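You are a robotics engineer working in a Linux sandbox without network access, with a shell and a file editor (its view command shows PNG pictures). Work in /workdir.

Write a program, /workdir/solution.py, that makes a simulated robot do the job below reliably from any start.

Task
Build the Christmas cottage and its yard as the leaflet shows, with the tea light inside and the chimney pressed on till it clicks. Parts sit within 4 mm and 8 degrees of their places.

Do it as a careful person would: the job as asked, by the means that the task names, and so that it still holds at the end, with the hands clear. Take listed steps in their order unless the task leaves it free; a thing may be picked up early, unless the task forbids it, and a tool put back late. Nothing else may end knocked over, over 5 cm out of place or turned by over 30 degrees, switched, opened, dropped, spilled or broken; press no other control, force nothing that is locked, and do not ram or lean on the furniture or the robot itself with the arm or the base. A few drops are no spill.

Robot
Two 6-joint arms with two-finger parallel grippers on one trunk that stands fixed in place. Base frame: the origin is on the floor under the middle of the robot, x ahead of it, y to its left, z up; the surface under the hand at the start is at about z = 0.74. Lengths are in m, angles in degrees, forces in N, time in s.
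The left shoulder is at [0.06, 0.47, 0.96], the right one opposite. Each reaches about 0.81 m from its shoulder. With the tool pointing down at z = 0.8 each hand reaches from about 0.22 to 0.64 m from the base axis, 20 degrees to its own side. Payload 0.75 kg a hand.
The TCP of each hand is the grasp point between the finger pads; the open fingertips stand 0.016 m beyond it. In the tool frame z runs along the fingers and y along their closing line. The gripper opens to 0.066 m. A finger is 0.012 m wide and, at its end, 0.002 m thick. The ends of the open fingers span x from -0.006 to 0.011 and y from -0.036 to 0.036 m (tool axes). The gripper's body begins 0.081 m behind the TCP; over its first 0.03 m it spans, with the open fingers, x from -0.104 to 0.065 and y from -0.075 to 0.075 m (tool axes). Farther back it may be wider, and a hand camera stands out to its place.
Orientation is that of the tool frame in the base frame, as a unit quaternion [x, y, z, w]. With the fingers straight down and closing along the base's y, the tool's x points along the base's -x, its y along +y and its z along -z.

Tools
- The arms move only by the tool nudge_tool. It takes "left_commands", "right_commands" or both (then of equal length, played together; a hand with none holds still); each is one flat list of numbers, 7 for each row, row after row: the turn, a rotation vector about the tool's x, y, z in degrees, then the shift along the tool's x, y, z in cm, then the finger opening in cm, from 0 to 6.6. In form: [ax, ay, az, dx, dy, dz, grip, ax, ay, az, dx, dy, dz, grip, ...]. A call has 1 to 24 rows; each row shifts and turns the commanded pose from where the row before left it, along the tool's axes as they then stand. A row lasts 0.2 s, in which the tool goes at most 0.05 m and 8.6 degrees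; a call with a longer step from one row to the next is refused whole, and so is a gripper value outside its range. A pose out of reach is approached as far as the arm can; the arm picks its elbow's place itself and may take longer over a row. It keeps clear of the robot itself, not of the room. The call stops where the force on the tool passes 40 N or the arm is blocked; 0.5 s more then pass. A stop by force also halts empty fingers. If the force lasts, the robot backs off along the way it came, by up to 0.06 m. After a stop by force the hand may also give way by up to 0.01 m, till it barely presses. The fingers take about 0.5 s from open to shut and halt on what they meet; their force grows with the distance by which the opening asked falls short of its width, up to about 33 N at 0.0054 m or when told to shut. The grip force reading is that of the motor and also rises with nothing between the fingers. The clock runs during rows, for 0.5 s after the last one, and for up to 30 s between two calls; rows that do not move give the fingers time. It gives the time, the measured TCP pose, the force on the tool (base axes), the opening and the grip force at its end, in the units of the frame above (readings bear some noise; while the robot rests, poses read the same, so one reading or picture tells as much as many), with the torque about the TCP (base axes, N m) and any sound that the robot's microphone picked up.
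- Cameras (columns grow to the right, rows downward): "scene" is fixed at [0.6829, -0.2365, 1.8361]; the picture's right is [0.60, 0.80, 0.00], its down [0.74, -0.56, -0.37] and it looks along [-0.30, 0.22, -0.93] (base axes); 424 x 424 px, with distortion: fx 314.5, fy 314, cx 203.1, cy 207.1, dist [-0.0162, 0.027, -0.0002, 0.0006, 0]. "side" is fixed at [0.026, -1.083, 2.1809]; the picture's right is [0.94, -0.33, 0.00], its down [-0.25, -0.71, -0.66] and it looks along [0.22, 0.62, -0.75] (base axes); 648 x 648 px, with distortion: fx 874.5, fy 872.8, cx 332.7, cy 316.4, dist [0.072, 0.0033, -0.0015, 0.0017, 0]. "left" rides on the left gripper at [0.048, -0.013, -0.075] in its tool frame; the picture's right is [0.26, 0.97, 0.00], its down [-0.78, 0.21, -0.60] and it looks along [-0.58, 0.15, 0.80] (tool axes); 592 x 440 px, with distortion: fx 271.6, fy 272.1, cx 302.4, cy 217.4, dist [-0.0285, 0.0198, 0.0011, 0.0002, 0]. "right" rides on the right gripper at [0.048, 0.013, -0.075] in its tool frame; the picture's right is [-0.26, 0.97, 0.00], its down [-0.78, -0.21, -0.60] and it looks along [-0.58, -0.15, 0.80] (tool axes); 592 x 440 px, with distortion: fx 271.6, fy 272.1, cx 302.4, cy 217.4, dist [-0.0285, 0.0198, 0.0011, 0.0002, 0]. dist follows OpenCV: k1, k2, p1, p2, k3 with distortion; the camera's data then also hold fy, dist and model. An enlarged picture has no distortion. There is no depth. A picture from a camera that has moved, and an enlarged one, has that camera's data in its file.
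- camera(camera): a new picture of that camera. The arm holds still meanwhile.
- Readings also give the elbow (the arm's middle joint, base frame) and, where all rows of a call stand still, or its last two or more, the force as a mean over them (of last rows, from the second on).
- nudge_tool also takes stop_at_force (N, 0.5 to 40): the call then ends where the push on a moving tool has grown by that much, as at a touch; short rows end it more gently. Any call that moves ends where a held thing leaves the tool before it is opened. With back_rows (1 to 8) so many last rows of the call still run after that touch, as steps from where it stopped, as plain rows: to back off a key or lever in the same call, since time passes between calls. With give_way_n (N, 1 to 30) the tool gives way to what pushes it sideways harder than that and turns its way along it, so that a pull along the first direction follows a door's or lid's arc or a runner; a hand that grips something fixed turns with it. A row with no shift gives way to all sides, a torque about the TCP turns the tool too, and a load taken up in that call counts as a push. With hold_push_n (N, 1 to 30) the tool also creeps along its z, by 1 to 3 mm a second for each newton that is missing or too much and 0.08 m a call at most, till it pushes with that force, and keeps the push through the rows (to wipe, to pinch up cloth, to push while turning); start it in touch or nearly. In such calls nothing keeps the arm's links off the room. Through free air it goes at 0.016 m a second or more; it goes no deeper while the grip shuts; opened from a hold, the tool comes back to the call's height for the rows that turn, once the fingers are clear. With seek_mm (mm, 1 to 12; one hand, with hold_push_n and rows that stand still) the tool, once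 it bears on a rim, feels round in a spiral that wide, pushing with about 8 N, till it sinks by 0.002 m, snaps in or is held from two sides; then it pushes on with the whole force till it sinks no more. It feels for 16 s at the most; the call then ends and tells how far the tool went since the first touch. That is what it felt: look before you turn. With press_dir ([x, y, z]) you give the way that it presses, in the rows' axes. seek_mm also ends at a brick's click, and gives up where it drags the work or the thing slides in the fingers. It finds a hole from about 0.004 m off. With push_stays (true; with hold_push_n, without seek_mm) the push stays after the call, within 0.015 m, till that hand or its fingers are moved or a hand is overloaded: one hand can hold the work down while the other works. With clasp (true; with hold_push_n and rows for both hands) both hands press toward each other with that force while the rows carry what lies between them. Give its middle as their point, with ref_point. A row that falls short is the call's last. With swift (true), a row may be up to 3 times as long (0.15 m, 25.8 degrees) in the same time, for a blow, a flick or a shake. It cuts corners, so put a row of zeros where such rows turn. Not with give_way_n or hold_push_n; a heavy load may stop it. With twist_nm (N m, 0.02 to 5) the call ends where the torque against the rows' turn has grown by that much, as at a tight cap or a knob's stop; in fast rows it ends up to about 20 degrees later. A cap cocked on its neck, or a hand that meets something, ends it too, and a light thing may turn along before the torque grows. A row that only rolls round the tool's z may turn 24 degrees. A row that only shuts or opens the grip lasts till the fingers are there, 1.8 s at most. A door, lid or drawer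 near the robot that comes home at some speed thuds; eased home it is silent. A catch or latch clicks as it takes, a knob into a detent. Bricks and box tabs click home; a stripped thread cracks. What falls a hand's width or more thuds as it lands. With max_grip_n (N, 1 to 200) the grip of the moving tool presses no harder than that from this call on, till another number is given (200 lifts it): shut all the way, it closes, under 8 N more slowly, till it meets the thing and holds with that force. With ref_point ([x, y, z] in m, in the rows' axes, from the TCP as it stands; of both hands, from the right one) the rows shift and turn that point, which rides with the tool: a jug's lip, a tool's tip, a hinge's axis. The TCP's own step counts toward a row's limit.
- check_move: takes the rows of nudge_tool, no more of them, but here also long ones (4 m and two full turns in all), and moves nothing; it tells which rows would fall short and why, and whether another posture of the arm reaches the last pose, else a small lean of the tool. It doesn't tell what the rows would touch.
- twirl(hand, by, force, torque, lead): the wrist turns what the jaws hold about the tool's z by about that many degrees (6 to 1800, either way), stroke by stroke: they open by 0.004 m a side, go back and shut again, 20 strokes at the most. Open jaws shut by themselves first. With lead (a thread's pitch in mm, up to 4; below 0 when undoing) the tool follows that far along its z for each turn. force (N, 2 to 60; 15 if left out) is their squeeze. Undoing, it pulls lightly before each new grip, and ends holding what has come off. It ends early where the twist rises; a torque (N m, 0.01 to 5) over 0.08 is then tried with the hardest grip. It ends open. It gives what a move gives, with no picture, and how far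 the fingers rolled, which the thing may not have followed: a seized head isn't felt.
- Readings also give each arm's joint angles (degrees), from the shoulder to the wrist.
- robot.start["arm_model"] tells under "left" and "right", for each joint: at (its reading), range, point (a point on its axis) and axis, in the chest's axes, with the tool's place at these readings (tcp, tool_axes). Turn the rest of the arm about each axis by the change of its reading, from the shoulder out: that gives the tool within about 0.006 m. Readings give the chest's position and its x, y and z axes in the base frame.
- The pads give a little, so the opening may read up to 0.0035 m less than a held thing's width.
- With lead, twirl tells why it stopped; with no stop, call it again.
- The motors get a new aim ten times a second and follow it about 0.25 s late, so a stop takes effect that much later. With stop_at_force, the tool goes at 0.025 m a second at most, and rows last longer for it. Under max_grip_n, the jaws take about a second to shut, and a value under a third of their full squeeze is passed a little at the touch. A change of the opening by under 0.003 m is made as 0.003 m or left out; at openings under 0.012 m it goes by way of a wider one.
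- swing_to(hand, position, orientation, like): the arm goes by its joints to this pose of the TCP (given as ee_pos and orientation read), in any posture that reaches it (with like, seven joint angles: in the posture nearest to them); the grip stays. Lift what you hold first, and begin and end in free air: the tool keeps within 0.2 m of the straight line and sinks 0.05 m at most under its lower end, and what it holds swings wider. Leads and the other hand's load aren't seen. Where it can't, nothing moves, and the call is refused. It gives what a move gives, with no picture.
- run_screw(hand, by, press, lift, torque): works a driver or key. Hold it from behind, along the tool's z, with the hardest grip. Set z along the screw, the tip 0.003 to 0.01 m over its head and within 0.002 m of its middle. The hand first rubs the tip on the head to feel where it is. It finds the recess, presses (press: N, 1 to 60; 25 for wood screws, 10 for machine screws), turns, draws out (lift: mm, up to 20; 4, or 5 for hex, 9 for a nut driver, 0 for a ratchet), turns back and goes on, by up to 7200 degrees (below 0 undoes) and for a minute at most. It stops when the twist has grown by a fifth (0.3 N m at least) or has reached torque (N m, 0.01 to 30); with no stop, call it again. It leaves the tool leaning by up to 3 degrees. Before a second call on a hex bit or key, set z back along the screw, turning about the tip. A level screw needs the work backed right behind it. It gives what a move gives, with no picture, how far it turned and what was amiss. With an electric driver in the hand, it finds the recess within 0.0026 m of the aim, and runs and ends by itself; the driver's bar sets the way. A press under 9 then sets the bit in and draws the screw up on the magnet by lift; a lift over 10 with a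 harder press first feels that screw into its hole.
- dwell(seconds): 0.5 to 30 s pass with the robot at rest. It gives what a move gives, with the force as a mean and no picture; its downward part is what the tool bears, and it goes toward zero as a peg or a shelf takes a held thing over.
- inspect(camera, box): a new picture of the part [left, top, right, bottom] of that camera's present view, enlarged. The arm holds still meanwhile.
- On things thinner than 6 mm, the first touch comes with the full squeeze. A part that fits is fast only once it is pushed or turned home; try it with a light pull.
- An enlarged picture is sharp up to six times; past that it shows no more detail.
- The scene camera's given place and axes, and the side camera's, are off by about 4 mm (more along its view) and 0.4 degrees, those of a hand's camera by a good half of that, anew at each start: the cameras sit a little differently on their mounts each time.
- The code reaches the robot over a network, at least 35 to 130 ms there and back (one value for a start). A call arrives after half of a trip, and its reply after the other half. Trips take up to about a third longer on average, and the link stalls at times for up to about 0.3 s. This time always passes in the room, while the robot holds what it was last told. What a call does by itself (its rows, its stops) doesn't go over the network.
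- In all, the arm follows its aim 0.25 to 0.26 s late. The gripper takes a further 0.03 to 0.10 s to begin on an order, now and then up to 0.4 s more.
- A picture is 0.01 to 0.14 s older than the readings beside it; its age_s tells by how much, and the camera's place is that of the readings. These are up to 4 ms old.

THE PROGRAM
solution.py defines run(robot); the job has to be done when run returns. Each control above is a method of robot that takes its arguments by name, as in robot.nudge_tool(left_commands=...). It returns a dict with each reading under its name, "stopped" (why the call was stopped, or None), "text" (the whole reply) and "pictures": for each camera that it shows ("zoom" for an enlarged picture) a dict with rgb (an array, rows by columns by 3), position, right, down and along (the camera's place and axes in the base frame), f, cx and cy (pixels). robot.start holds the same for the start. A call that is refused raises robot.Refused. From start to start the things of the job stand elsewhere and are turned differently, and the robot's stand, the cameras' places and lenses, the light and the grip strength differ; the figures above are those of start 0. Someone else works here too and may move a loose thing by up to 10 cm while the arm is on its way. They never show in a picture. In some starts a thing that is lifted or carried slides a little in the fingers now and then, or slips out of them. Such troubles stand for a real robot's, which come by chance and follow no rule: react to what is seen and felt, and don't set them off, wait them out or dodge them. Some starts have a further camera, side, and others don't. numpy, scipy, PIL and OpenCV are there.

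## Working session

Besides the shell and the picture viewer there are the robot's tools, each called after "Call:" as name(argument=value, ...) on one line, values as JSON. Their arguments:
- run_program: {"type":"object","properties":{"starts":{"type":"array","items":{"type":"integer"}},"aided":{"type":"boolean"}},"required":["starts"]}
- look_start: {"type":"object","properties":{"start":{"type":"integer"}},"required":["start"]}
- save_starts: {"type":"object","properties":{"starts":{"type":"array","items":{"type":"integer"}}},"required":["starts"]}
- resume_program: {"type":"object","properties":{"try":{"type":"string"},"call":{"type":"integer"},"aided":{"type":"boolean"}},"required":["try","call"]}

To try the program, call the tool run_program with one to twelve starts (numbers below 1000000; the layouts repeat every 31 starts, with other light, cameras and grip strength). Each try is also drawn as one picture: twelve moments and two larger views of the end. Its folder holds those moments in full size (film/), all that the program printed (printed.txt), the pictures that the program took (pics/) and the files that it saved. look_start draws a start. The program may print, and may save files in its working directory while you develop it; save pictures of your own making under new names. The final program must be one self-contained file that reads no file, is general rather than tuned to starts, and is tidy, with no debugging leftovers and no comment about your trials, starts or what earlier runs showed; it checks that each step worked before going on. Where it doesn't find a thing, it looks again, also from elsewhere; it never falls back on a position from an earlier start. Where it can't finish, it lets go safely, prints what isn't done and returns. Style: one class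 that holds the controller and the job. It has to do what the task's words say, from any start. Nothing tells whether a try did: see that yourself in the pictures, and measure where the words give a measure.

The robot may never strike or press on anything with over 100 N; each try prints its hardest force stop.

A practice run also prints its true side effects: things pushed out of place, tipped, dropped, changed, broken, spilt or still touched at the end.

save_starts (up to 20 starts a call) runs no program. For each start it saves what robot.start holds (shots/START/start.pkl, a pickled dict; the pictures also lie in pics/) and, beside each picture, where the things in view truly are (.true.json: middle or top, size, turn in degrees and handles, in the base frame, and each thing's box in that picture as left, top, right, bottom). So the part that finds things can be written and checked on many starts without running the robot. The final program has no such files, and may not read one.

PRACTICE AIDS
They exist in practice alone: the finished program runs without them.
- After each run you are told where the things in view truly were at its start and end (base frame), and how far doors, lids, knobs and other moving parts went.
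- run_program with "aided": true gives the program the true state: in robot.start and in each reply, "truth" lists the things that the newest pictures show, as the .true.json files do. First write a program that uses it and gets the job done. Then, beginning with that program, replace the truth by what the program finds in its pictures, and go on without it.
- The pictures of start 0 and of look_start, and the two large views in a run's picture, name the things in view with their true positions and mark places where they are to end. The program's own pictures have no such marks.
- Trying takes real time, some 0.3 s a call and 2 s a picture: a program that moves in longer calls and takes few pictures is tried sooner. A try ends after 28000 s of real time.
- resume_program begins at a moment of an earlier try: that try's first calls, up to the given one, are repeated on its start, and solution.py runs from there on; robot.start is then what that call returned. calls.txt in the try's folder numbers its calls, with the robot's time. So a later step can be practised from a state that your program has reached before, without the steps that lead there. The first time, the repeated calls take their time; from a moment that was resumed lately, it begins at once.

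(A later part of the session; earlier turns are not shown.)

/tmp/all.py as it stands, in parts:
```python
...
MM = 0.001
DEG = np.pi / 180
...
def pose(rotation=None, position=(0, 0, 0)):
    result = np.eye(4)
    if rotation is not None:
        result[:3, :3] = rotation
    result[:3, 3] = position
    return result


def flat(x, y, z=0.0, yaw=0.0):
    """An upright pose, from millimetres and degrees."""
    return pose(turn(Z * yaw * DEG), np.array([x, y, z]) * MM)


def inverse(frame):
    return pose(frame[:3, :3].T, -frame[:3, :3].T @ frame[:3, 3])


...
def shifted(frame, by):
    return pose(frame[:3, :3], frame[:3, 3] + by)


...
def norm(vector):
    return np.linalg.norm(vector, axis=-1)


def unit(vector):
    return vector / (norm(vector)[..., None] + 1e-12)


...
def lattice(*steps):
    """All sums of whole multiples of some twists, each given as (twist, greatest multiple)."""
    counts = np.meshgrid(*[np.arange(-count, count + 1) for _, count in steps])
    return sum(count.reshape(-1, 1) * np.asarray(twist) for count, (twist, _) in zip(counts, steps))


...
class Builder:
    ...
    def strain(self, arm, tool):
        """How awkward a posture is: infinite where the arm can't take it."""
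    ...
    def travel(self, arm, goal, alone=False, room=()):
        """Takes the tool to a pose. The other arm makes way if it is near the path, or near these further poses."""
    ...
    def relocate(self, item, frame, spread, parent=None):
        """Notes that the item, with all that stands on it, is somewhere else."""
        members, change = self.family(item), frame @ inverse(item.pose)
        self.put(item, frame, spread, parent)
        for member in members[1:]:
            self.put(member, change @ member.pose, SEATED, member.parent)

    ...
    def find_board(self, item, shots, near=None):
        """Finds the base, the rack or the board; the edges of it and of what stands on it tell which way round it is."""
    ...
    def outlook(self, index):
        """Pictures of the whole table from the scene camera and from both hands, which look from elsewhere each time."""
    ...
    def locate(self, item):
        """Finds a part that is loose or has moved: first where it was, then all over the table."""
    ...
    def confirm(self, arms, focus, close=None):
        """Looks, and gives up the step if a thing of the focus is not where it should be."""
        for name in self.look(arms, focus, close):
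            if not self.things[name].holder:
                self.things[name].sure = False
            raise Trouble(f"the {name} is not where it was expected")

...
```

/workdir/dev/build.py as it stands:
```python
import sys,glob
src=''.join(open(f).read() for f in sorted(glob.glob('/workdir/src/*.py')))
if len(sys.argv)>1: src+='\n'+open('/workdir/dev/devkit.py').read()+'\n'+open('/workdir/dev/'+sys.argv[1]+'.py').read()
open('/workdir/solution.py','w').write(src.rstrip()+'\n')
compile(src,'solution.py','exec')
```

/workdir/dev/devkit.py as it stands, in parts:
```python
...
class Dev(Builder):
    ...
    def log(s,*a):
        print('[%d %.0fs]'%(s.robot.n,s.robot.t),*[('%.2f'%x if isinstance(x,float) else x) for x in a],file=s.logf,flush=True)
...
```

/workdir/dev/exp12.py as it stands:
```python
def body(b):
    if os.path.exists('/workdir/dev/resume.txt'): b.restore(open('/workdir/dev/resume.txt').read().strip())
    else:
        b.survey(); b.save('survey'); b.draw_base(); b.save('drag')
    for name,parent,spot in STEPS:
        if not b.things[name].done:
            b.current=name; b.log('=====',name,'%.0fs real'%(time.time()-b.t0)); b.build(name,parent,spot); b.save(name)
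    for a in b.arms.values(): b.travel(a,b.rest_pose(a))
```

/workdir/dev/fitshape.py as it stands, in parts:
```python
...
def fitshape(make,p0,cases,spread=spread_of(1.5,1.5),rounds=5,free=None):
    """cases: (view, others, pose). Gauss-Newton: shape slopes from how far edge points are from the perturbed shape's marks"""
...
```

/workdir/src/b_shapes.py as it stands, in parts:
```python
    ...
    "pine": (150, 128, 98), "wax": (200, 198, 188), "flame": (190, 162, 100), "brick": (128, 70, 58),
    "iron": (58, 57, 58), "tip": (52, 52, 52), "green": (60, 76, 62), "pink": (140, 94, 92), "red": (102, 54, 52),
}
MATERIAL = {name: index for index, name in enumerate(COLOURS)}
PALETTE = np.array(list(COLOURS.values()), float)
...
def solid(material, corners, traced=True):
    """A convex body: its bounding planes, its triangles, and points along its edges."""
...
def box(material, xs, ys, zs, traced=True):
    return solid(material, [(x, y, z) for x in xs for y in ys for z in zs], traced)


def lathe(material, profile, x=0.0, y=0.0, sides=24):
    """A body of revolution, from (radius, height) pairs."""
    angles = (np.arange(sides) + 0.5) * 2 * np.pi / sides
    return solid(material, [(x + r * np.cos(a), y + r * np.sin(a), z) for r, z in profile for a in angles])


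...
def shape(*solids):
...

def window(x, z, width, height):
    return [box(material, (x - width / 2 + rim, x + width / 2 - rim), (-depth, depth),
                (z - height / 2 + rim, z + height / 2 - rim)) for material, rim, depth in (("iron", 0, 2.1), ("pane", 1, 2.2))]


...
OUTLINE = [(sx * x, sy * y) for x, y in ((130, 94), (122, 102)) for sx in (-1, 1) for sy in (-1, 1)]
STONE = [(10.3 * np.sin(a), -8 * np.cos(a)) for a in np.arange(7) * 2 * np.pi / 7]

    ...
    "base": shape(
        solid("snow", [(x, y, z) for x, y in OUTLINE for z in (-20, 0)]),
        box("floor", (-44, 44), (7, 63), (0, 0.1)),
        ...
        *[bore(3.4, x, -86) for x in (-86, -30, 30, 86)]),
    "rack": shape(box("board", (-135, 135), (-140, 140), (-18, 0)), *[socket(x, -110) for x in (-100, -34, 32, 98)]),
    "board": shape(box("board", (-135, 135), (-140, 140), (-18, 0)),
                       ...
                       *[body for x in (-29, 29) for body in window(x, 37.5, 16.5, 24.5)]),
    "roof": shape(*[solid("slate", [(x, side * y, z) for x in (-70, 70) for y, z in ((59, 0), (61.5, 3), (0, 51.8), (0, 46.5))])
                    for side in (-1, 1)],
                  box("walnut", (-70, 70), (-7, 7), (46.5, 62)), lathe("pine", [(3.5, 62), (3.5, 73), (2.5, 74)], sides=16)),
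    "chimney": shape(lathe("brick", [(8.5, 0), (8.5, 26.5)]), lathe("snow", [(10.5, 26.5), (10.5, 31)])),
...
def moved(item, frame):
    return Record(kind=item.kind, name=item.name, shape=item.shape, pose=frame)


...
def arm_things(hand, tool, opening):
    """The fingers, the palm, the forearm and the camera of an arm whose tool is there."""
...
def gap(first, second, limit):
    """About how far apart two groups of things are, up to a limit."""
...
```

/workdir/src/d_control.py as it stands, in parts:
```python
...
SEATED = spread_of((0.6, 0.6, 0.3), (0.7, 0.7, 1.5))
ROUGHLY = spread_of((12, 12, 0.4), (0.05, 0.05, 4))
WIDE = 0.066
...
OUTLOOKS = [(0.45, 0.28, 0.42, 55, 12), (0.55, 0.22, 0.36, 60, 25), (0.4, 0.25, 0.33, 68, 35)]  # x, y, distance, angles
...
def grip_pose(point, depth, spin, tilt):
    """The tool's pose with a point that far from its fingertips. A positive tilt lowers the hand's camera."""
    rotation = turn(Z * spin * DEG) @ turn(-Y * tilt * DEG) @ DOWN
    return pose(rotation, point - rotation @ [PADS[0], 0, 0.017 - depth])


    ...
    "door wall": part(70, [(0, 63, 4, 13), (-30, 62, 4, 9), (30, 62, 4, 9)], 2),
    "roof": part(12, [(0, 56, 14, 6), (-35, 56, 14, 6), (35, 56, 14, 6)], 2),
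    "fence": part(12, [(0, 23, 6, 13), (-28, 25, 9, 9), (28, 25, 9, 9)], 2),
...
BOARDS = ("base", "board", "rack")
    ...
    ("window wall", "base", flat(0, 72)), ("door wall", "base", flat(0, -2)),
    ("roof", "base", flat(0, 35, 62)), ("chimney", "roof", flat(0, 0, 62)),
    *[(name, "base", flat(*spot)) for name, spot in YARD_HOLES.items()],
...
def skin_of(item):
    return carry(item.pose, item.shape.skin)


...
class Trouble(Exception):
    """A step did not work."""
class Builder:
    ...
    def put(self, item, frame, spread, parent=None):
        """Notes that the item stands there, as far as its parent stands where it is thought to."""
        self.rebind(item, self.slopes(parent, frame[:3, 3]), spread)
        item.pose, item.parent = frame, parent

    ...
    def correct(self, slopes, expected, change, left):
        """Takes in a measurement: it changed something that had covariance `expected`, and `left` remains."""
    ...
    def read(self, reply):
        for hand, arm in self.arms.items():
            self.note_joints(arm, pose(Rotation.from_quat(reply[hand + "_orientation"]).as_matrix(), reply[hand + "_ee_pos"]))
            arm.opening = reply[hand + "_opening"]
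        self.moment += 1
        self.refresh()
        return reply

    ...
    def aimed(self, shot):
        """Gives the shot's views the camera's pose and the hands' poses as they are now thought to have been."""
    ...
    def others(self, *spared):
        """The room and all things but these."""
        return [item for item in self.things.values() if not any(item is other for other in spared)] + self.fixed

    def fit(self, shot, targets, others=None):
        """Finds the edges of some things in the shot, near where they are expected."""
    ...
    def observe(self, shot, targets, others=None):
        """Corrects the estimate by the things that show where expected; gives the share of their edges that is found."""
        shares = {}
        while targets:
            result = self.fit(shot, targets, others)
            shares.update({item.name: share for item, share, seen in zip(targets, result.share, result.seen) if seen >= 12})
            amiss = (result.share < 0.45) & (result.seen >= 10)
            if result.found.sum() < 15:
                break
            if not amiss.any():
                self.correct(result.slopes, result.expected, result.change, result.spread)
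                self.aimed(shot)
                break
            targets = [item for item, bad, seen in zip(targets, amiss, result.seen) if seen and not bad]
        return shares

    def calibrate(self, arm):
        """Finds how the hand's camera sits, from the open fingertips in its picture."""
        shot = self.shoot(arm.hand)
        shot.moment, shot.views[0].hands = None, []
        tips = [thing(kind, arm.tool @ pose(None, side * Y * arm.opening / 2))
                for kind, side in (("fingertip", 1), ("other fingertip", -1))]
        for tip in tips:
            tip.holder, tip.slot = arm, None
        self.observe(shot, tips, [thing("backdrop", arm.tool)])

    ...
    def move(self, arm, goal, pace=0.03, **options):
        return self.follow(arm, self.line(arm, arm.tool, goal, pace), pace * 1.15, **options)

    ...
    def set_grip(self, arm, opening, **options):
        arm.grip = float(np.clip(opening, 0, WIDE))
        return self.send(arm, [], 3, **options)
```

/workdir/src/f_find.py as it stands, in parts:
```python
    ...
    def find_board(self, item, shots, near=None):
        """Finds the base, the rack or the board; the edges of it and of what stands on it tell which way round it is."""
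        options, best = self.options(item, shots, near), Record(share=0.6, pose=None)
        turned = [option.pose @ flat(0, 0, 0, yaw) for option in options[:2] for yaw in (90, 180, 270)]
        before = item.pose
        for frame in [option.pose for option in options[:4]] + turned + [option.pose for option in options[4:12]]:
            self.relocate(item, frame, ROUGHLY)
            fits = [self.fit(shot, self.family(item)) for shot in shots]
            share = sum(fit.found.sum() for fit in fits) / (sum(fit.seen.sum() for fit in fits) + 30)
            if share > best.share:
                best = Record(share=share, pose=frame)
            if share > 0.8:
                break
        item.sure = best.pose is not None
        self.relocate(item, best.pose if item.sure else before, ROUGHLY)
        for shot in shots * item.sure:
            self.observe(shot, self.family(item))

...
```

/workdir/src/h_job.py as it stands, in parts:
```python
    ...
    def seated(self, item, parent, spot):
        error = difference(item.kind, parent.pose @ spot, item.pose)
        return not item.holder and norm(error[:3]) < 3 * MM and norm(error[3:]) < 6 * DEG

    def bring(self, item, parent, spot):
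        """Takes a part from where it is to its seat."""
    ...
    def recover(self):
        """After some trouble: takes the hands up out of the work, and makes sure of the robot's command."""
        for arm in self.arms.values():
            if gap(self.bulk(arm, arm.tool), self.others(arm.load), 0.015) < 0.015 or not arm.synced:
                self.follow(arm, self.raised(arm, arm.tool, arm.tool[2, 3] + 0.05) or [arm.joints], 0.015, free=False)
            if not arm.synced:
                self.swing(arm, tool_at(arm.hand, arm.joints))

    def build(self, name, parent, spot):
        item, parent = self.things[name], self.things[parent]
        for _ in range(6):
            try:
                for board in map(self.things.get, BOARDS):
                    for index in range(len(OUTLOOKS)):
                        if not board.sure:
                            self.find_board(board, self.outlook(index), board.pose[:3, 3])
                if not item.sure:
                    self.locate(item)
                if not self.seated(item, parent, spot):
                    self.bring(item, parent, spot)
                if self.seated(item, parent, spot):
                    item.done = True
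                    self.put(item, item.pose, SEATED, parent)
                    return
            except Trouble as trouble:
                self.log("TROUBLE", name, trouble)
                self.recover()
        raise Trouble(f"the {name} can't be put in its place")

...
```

View /workdir/v/a.png

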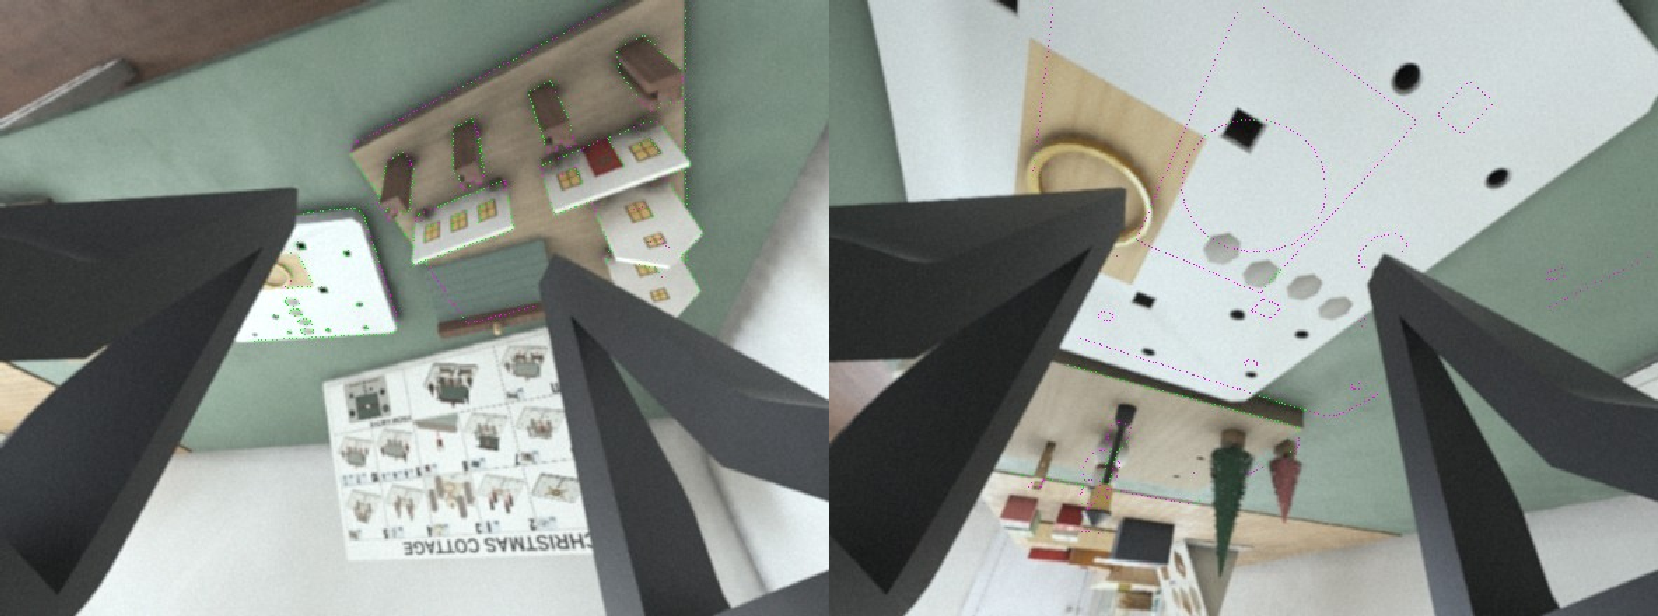

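```bash
cd /workdir
python - <<'E'
p='src/b_shapes.py'; s=open(p).read()
s=s.replace('((59, 0), (61.5, 3), (0, 51.8), (0, 46.5))','((58.2, 0), (60.5, 2.8), (0, 50.5), (0, 45.5))').replace('(46.5, 62)), lathe("pine", [(3.5, 62), (3.5, 73), (2.5, 74)]','(45.5, 60.5)), lathe("pine", [(3.5, 60.5), (3.5, 71), (2.5, 72)]')
s=s.replace('''"red": (102, 54, 52),
''','''"red": (102, 54, 52),
    "board side": (92, 78, 64), "snow side": (135, 135, 135),
''')
s=s.replace('''def window(x''','''def plate(material, outline, thickness):
    """A board. Its sides are in shade, and only the edges of its top are sharp."""
    return (solid(material, [(x, y, z) for x, y in outline for z in (-0.1, 0)]),
            solid(material + " side", [(x, y, z) for x, y in outline for z in (-thickness, -0.1)], False))


def window(x''')
s=s.replace('''        solid("snow", [(x, y, z) for x, y in OUTLINE for z in (-20, 0)]),''','''        *plate("snow", OUTLINE, 20),''')
s=s.replace('box("board", (-135, 135), (-140, 140), (-18, 0))','*plate("board", SQUARE, 18)')
s=s.replace('STONE = [','SQUARE = [(x, y) for x in (-135, 135) for y in (-140, 140)]\nSTONE = [')
open(p,'w').write(s)
p='src/d_control.py'; s=open(p).read()
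s=s.replace('flat(0, 0, 62))','flat(0, 0, 60.5))').replace('(0, 56, 14, 6), (-35, 56, 14, 6), (35, 56, 14, 6)','(0, 55, 14, 6), (-35, 55, 14, 6), (35, 55, 14, 6)')
old=s[s.index("        shares = {}\n        while targets:"):s.index("    def calibrate(self")]
new='''        shares, whole = {}, 0
        while targets:
            result = self.fit(shot, targets, others)
            shares.update({item.name: share for item, share, seen in zip(targets, result.share, result.seen) if seen >= 12})
            amiss, whole = (result.share < 0.45) & (result.seen >= 10), max(whole, result.seen.sum())
            if not amiss.any() and result.found.sum() >= max(15, 0.35 * whole):
                self.correct(result.slopes, result.expected, result.change, result.spread)
                self.aimed(shot)
                return shares
            targets = [item for item, bad, seen in zip(targets, amiss, result.seen) if amiss.any() and seen and not bad]
        return dict.fromkeys(shares, 0)

'''
s=s.replace(old,new)
open(p,'w').write(s)
p='src/h_job.py'; s=open(p).read()
old=s[s.index("    def build(self"):]
new='''    def persist(self, step, *arguments):
        """Tries a step till it says that it is done; a board that has been lost is found again first."""
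        reason = "it doesn't stay done"
        for _ in range(8):
            try:
                for board in map(self.things.get, BOARDS):
                    for index in range(len(OUTLOOKS)):
                        if not board.sure:
                            self.find_board(board, self.outlook(index))
                if step(*arguments):
                    return
            except Trouble as trouble:
                reason = trouble
                self.log("TROUBLE", trouble)
                self.recover()
        raise Trouble(reason)

    def build(self, name, parent, spot):
        item, parent = self.things[name], self.things[parent]
        if not item.sure:
            self.locate(item)
        if not self.seated(item, parent, spot):
            self.bring(item, parent, spot)
        item.done = self.seated(item, parent, spot)
        if item.done:
            self.put(item, item.pose, SEATED, parent)
        return item.done

    def draw_base(self):
        """Slides the base by its ring toward where both hands reach all of it; tells whether it was there already."""
        base, table = self.things["base"], self.fixed[0].shape.solids[0]
        boards = [self.things["rack"], self.things["board"]]
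        near = table.low[0] - 0.02 + base.pose[0, 3] - skin_of(base)[:, 0].min()
        ideal = np.array([max(near, 0.375), 0.04, base.pose[2, 3]]) - base.pose[:3, 3]
        room = min(gap([base], boards, 0.012) - 2 * MM, 0.01)
        shifts = sorted(ideal + lattice((0.01 * X, 20), (0.01 * Y, 12)), key=lambda shift: norm((shift - ideal) * [1.5, 1, 1]))
        shift = next((shift for shift in shifts if shift[0] >= ideal[0] and all(
            gap([moved(base, shifted(base.pose, share * shift))], boards, 0.012) >= room for share in (1, 0.75, 0.5, 0.25))), 0 * Z)
        self.log("drag", base.pose[:3, 3], shift)
        if norm(shift) < 0.025:
            return True
        ring = base.pose @ flat(0, 35)
        choices = [(self.strain(arm, tool) + self.strain(arm, shifted(tool, shift)) + ((tilt - 15) / 25) ** 2, arm, tool)
                   for arm in self.arms.values() for spin in range(0, 360, 15) for tilt in (0, 15, 30, 45)
                   for tool in [ring @ grip_pose(Z * 5 * MM * np.sin(tilt * DEG), 0, spin, tilt)]]
        cost, arm, tool = next((choice for choice in sorted(choices, key=lambda choice: choice[0]) if all(
            gap(arm_things(choice[1].hand, shifted(choice[2], share * shift), WIDE), self.others(base, self.fixed[0]), 0.01) >= 0.01
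            for share in (0, 0.5, 1))), (np.inf, None, None))
        if cost == np.inf:
            return True
        within, arm.grip = inverse(base.pose) @ tool, WIDE
        self.travel(arm, shifted(tool, 0.05 * Z), room=[tool, shifted(tool, shift)])
        self.confirm([arm], [base])
        self.move(arm, shifted(base.pose @ within, 0.015 * Z), pace=0.015)
        self.move(arm, shifted(base.pose @ within, 0.005 * Z), pace=0.01)
        self.move(arm, shifted(base.pose @ within, -0.001 * Z), pace=0.005, free=False)
        self.set_grip(arm, 0)
        start = arm.tool
        self.log("ring", arm.opening * 1e3)
        if arm.opening > 0.04:
            self.move(arm, shifted(start, shift + 0.008 * unit(shift)), pace=0.01, free=False)
            self.relocate(base, shifted(base.pose, (arm.tool - start)[:3, 3] * [1, 1, 0]), ROUGHLY)
        self.set_grip(arm, WIDE)
        self.move(arm, shifted(arm.tool, 0.08 * Z), rest=2)
        self.confirm([arm], [base])
        return False

'''
s=s.replace(old,new)
open(p,'w').write(s)
p='dev/exp12.py'; s=open(p).read()
s=s.replace("b.draw_base();","b.persist(b.draw_base);").replace("b.build(name,parent,spot)","b.persist(b.build,name,parent,spot)")
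open(p,'w').write(s)
E
export OMP_NUM_THREADS=1 OPENBLAS_NUM_THREADS=1; cd dev; (python t1.py 0 1 3 4 5 > /tmp/o1 2>&1 &  python t1.py 8 9 10 12 14 > /tmp/o2 2>&1; wait); cat /tmp/o1 /tmp/o2 | cut -c1-120; cd ..; python dev/build.py exp12
```

```text
0 base None 1s [0.92]
0 board None 2s [0.86]
0 rack None 3s [0.34 0.81]
1 base None 1s [0.9]
1 board None 3s [0.44 0.46 0.85]
1 rack None 5s [0.21 0.75 0.22 0.21 0.5  0.24 0.2  0.23 0.22 0.24 0.22 0.24 0.19 0.18 0.25 0.2  0.31 0.24]
3 base None 1s [0.92]
3 board None 2s [0.81]
3 rack None 3s [0.83]
4 base None 1s [0.91]
4 board None 2s [0.82]
4 rack None 3s [0.22 0.27 0.84]
5 base None 1s [0.93]
5 board None 3s [0.44 0.48 0.85]
5 rack None 3s [0.19 0.32 0.24 0.82]
8 base None 1s [0.94]
8 board None 3s [0.44 0.46 0.85]
8 rack None 5s [0.18 0.2  0.78 0.22 0.18 0.31 0.19 0.2  0.24 0.2  0.17 0.27 0.17 0.19 0.2  0.2  0.18 0.19]
9 base None 1s [0.92]
9 board None 2s [0.25 0.46 0.81]
9 rack None 5s [0.21 0.27 0.25 0.21 0.2  0.18 0.19 0.79 0.29 0.29 0.18 0.23 0.31 0.19 0.22 0.18 0.34 0.8 ]
10 base None 1s [0.93]
10 board None 2s [0.87]
10 rack None 4s [0.41 0.19 0.16 0.19 0.32 0.85]
12 base None 1s [0.92]
12 board None 2s [0.85]
12 rack None 3s [0.48 0.48 0.2  0.39 0.39 0.87]
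14 base None 1s [0.9]
14 board None 3s [0.36 0.38 0.87]
14 rack None 3s [0.87]
```

```bash
cd /workdir && sed -i 's/            if share > 0.8:/            if share > 0.72:/' src/f_find.py && python dev/build.py exp12
```

```text
(no output)
```

Call:
run_program(starts=[0], aided=true)

```text
start 0: the program ran to its end; ended at 235 s after 188 calls; force stops 0; side effects: cottage post1 is still touched; picture: runs/017_start0/film.png
truly, at the start (base frame, m): snowy yard base middle [0.517, 0.042, 0.752], turned 83.0 degrees; grooved corner post middle [0.345, 0.439, 0.785], turned -78.0 degrees; grooved corner post middle [0.359, 0.375, 0.785], turned -78.0 degrees; grooved corner post middle [0.372, 0.31, 0.785], turned -78.0 degrees; grooved corner post middle [0.386, 0.246, 0.785], turned -78.0 degrees; door wall middle [0.411, 0.417, 0.793], turned -78.0 degrees; window wall middle [0.438, 0.29, 0.793], turned -78.0 degrees; gable wall middle [0.466, 0.449, 0.812], turned -78.0 degrees; gable wall middle [0.539, 0.465, 0.812], turned -78.0 degrees; battery tea light middle [0.337, -0.191, 0.776], turned 23.0 degrees; cottage roof middle [0.572, 0.305, 0.794], turned 96.0 degrees; picket fence middle [0.353, -0.359, 0.77], turned -94.0 degrees; picket fence middle [0.408, -0.362, 0.77], turned -94.0 degrees; green brush tree middle [0.564, -0.208, 0.804], turned -94.0 degrees; pink brush tree middle [0.621, -0.221, 0.78], turned 84.0 degrees; red brush tree middle [0.328, -0.433, 0.788], turned 95.0 degrees
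truly, at the end (base frame, m): snowy yard base middle [0.373, 0.043, 0.752], turned 83.0 degrees; grooved corner post middle [0.345, 0.44, 0.785], turned -78.0 degrees; grooved corner post middle [0.308, 0.103, 0.833], turned -97.0 degrees; grooved corner post middle [0.381, 0.095, 0.788], turned 173.0 degrees; grooved corner post middle [0.368, -0.01, 0.787], turned 82.0 degrees; door wall middle [0.41, 0.418, 0.793], turned -78.0 degrees; window wall middle [0.437, 0.291, 0.793], turned -78.0 degrees; gable wall middle [0.465, 0.45, 0.812], turned -78.0 degrees; gable wall middle [0.539, 0.465, 0.812], turned -78.0 degrees; battery tea light middle [0.337, -0.191, 0.776], turned 23.0 degrees; cottage roof middle [0.567, 0.306, 0.794], turned 95.0 degrees; picket fence middle [0.353, -0.359, 0.77], turned -94.0 degrees; picket fence middle [0.408, -0.362, 0.77], turned -94.0 degrees; green brush tree middle [0.564, -0.208, 0.804], turned -94.0 degrees; pink brush tree middle [0.621, -0.221, 0.78], turned 84.0 degrees; red brush tree middle [0.328, -0.433, 0.788], turned 95.0 degrees
EXC
```

```bash
cd /workdir && tail -n +15 runs/017_start0/log.txt | cut -c1-170 | head -150
```

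```text
[12 4s] drag [0.52 0.04 0.76] [-0.14 -0.    0.  ]
[15 30s]   see#14 l sur 0.8 base:306/379(2.6) boar:60/73(3.5) !snowman:0.12
[19 36s] ring 46.50
[23 43s]   see#15 l sur 0.5 base:296/357(0.7) boar:62/78(0.8) !snowman:0.22
[23 43s] drag [0.37 0.04 0.76] [ 0. -0.  0.]
[23 43s] ===== post 1 48s real
[23 43s] PLAN post 1 0.1s start left 10/r0 0.01 end left 10/r0 0.02 
[27 51s]   see#16 l sur 2.0 base:20/20(2.1) rack:190/197(1.6) post1:142/192(1.6) 
[31 56s] closed post 1 17.20 18.00 [-0.34 -0.    0.63 -0.   -0.12 -0.  ]
[33 59s] PLAN post 1 0.0s start left 9/r0 0.00 end left 9/r0 0.01 
[38 74s]   see#17 r sur 1.3 base:287/309(2.4) boar:30/32(1.8) post1:22/26(4.2) 
[39 74s]   see#18 l sur 1.6 base:160/160(1.1) boar:11/14(1.8) post1:62/67(0.4) 
[42 76s]   see#19 r sur 1.6 base:596/677(0.5) boar:30/32(0.4) post1:113/117(0.8) 
[44 76s]   see#20 l sur 1.5 base:343/352(0.4) boar:37/41(0.1) post1:133/171(0.2) 
[46 79s] hover [ 0.08  0.59 18.12  0.21 -0.1   0.05]
[48 80s]   see#21 r sur 1.1 base:261/287(0.8) boar:29/32(0.3) post1:36/36(0.3) !rack:0.42
[49 80s]   see#22 l sur 1.6 base:164/169(0.9) boar:18/23(0.6) post1:48/67(0.4) 
[49 80s] probe [ 1.01 -1.07 14.33  0.01 -0.25  0.11]
[53 84s]   see#23 r sur 1.5 base:594/677(0.4) boar:30/32(0.2) post1:108/113(0.7) 
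[55 84s]   see#24 l sur 1.6 base:320/322(0.6) boar:37/41(0.6) post1:139/173(0.2) 
[57 88s] hover [ 1.04 -0.86 19.75 -0.28 -0.13 -0.05]
[59 90s]   see#25 r sur 1.1 base:260/287(0.6) boar:30/32(0.2) post1:36/36(0.5) 
[60 90s]   see#26 l sur 1.6 base:160/162(0.9) boar:19/23(0.6) post1:47/70(0.4) 
[60 90s] probe [ 0.92 -0.65 13.86  0.2  -0.11  0.22]
[64 93s]   see#27 r sur 1.5 base:595/679(0.3) boar:30/32(0.2) post1:110/114(0.8) 
[66 93s]   see#28 l sur 1.6 base:312/314(0.6) boar:38/41(0.5) post1:143/179(0.3) 
[68 97s] hover [-0.44 -0.79 17.51  0.01 -0.1   0.26]
[70 98s]   see#29 r sur 1.4 base:262/287(0.5) boar:30/32(0.2) post1:36/36(1.1) 
[71 98s]   see#30 l sur 1.6 base:153/156(0.8) boar:14/21(0.5) post1:54/66(0.5) 
[71 98s] probe [ 0.48 -0.8  13.31  0.25 -0.2   0.17]
[75 102s]   see#31 r sur 1.9 base:591/676(0.3) boar:30/32(0.2) post1:114/122(1.0) !rack:0.33
[77 102s]   see#32 l sur 1.8 base:323/330(0.6) boar:36/41(0.6) post1:158/181(0.1) 
[79 105s] hover [ 1.1   1.14 18.25  0.11 -0.1  -0.07]
[81 107s]   see#33 r sur 1.0 base:260/287(0.5) boar:30/32(0.2) post1:36/36(0.1) !rack:0.38
[82 107s]   see#34 l sur 1.4 base:147/150(0.5) boar:16/21(0.3) post1:61/69(0.3) 
[82 107s] probe [ 0.32  0.   12.8  -0.11  0.07  0.2 ]
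[86 111s]   see#35 r sur 1.9 base:587/679(0.5) boar:30/32(0.2) post1:111/116(0.8) !rack:0.17
[88 111s]   see#36 l sur 2.3 base:302/306(0.7) boar:38/39(0.6) post1:147/182(0.5) 
[90 114s] hover [-2.19  1.67 16.87  0.36  0.29  0.2 ]
[92 116s]   see#37 r sur 1.2 base:256/286(0.4) boar:30/32(0.1) post1:36/36(0.7) !rack:0.42
[93 116s]   see#38 l sur 1.6 base:156/168(0.5) boar:16/22(0.4) post1:53/66(0.4) 
[93 116s] probe [-0.25  0.67  7.75 -0.25  0.15  0.43]
[94 117s] lower -2.00 [-0.23  0.59 -0.08 -0.03  0.23  0.3 ]
[95 117s]   see#39 r sur 0.7 base:256/285(0.2) boar:30/32(0.1) post1:34/34(0.1) 
[96 117s]   see#40 l sur 1.3 base:157/179(0.3) boar:16/22(0.2) post1:60/66(0.4) 
[96 117s] lowered [-0.06  0.5  -0.14 -0.27  0.03  0.4 ]
[100 121s]   see#41 r sur 1.6 base:627/736(0.8) boar:30/32(0.2) post1:131/134(1.3) 
[102 121s]   see#42 l sur 2.9 base:358/363(0.7) boar:81/86(1.7) post1:177/188(1.3) 
[102 121s] RESULT post 1 [ 0.28  0.2  -0.02 -0.04 -0.28  0.56]
[102 121s] ===== post 2 145s real
[102 121s] PLAN post 2 0.1s start left 10/r0 0.01 end left 10/r0 0.02 
[106 129s]   see#43 l sur 2.1 base:22/22(0.6) rack:223/225(0.8) post2:107/178(0.9) 
[110 134s] closed post 2 17.20 18.00 [ 0.01  0.   -0.34  0.    0.06  0.  ]
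[112 137s] PLAN post 2 0.0s start left 10/r0 0.00 end left 10/r0 0.02 
[115 145s]   see#44 r sur 1.1 base:327/343(1.3) rack:21/28(1.8) post2:19/21(1.3) 
[116 145s]   see#45 l sur 0.8 base:196/213(0.4) boar:17/23(0.3) post2:57/62(0.4) 
[119 146s]   see#46 r sur 2.0 base:614/655(0.3) rack:56/74(0.5) post2:107/111(0.5) 
[121 146s]   see#47 l sur 0.9 base:393/441(0.2) boar:16/23(0.3) post2:151/153(0.1) 
[123 150s] hover [ 0.69  0.23 19.02  0.28  0.02  0.04]
[125 151s]   see#48 r sur 1.3 base:320/331(0.2) rack:22/28(0.2) post2:31/33(1.1) 
[126 151s]   see#49 l sur 1.0 base:164/178(0.4) boar:15/22(0.5) post2:54/58(0.4) 
[126 151s] probe [ 0.97 -1.39 13.5   0.53 -0.12 -0.22]
[130 155s]   see#50 r sur 1.9 base:617/655(0.2) rack:57/75(0.2) post2:105/112(1.0) 
[132 155s]   see#51 l sur 1.6 base:365/413(0.7) boar:23/30(0.9) post2:150/156(0.4) 
[134 158s] hover [ 0.56 -1.6  18.56 -0.26 -0.24  0.05]
[136 159s]   see#52 r sur 1.1 base:318/331(0.2) rack:23/28(0.2) post2:31/32(0.9) 
[137 159s]   see#53 l sur 1.3 base:171/187(0.3) boar:13/22(0.4) post2:60/67(0.6) 
[137 159s] probe [ 1.29 -1.87 13.98  0.41 -0.13  0.36]
[141 163s]   see#54 r sur 1.9 base:622/655(0.2) rack:57/74(0.2) post2:104/111(1.0) 
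[143 163s]   see#55 l sur 1.5 base:430/478(0.7) boar:30/39(1.1) post2:145/154(0.3) 
[145 166s] hover [-0.19 -1.43 17.32 -0.06  0.08 -0.27]
[147 168s]   see#56 r sur 1.1 base:317/330(0.2) rack:23/28(0.2) post2:30/33(0.9) 
[148 168s]   see#57 l sur 1.2 base:175/191(0.6) boar:12/21(0.5) post2:65/69(0.6) 
[148 168s] probe [ 1.03 -1.49 14.14  0.55 -0.26 -0.02]
[152 172s]   see#58 r sur 1.5 base:619/656(0.2) rack:58/75(0.2) post2:108/113(0.5) 
[154 172s]   see#59 l sur 1.4 base:436/492(0.6) boar:27/34(0.9) post2:145/154(0.1) 
[156 174s] hover [-0.09  1.61 16.85  0.22  0.22  0.1 ]
[158 175s]   see#60 r sur 0.7 base:317/331(0.2) rack:22/28(0.2) post2:30/32(0.2) 
[159 175s]   see#61 l sur 0.4 base:155/176(0.2) ~boar:11/22(0.3) post2:55/62(0.2) 
[159 175s] probe [ 0.33 -0.2   9.56 -0.06 -0.08  0.42]
[160 177s] lower -2.00 [-0.05 -0.66  1.67  0.06 -0.17  0.4 ]
[161 177s]   see#62 r sur 0.6 base:316/332(0.1) rack:22/28(0.2) post2:28/31(0.2) 
[162 177s]   see#63 l sur 1.3 base:153/166(0.5) ~boar:11/22(0.6) post2:57/62(0.2) 
[162 177s] lowered [ 0.14 -0.38  1.33  0.29 -0.24  0.53]
[166 181s]   see#64 r sur 1.6 base:644/687(0.4) rack:52/70(0.2) post2:123/131(1.2) 
[168 181s]   see#65 l sur 1.9 base:540/641(0.3) boar:26/34(0.8) post2:213/233(0.6) !snowman:0.37
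[168 181s] RESULT post 2 [ 0.19  0.03  0.32 -0.05 -0.01  1.85]
[168 181s] ===== post 3 216s real
[168 181s] PLAN post 3 0.1s start left 10/r0 0.02 end left 10/r0 0.02 
[172 190s]   see#66 l sur 1.9 rack:151/157(0.6) post3:148/204(1.0) 
[176 195s] closed post 3 17.20 18.00 [-0.31  0.    0.09 -0.    0.01  0.  ]
[178 198s] PLAN post 3 0.0s start left 10/r0 0.00 end left 10/r0 0.02 
[181 212s] TROUBLE there is no free way
[181 212s] PLAN post 3 0.0s start left 10/r0 0.00 end left 10/r0 0.02 
[182 215s] TROUBLE there is no free way
[182 215s] PLAN post 3 0.0s start left 10/r0 0.00 end left 10/r0 0.02 
[183 218s] TROUBLE there is no free way
[183 218s] PLAN post 3 0.0s start left 10/r0 0.00 end left 10/r0 0.02 
[184 222s] TROUBLE there is no free way
[184 222s] PLAN post 3 0.0s start left 10/r0 0.00 end left 10/r0 0.02 
[185 225s] TROUBLE there is no free way
[185 225s] PLAN post 3 0.0s start left 10/r0 0.00 end left 10/r0 0.02 
[186 228s] TROUBLE there is no free way
[186 228s] PLAN post 3 0.0s start left 10/r0 0.00 end left 10/r0 0.02 
[187 232s] TROUBLE there is no free way
[187 232s] PLAN post 3 0.0s start left 10/r0 0.00 end left 10/r0 0.02 
[188 235s] TROUBLE there is no free way
Traceback (most recent call last):
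  File "solution.py", line 1816, in run
    try: body(b)
         ~~~~^^^
  File "solution.py", line 1826, in body
    b.current=name; b.log('=====',name,'%.0fs real'%(time.time()-b.t0)); b.persist(b.build,name,parent,spot); b.save(name)
                                                                         ~~~~~~~~~^^^^^^^^^^^^^^^^^^^^^^^^^^
  File "solution.py", line 1694, in persist
    raise Trouble(reason)
<run_path>.Trouble: there is no free way
```

```bash
cd /workdir && ls && wc -l src/*.py dev/*.py
```

```text
bak
dev
pics
runs
shots
solution.py
src
src_old
start0
v
   141 src/a_geom.py
   240 src/b_shapes.py
   303 src/c_vision.py
   409 src/d_control.py
   210 src/e_plan.py
   192 src/f_find.py
   156 src/g_handle.py
    94 src/h_job.py
    10 dev/an1.py
     6 dev/an2.py
     5 dev/build.py
    24 dev/cam.py
    29 dev/col.py
    17 dev/cu.py
    72 dev/devkit.py
     8 dev/dv.py
    29 dev/exp1.py
    17 dev/exp10.py
     6 dev/exp11.py
     8 dev/exp12.py
     9 dev/exp2.py
    30 dev/exp3.py
    29 dev/exp4.py
    12 dev/exp5.py
    42 dev/exp6.py
    20 dev/exp7.py
    21 dev/exp8.py
    25 dev/exp9.py
    44 dev/fitfinger.py
    32 dev/fitshape.py
    55 dev/kin.py
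    24 dev/lag.py
    25 dev/lay.py
    17 dev/leaf.py
    17 dev/m1.py
    19 dev/m2.py
    16 dev/m3.py
    30 dev/m4.py
    25 dev/m5.py
    21 dev/m6.py
     9 dev/m7.py
     5 dev/pins.py
    18 dev/plot.py
    11 dev/scene0.py
    23 dev/shp.py
    40 dev/sv.py
    12 dev/t1.py
    12 dev/t2.py
    10 dev/util.py
  2629 total
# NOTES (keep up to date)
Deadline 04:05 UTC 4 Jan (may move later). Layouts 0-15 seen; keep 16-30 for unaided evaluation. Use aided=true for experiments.
```

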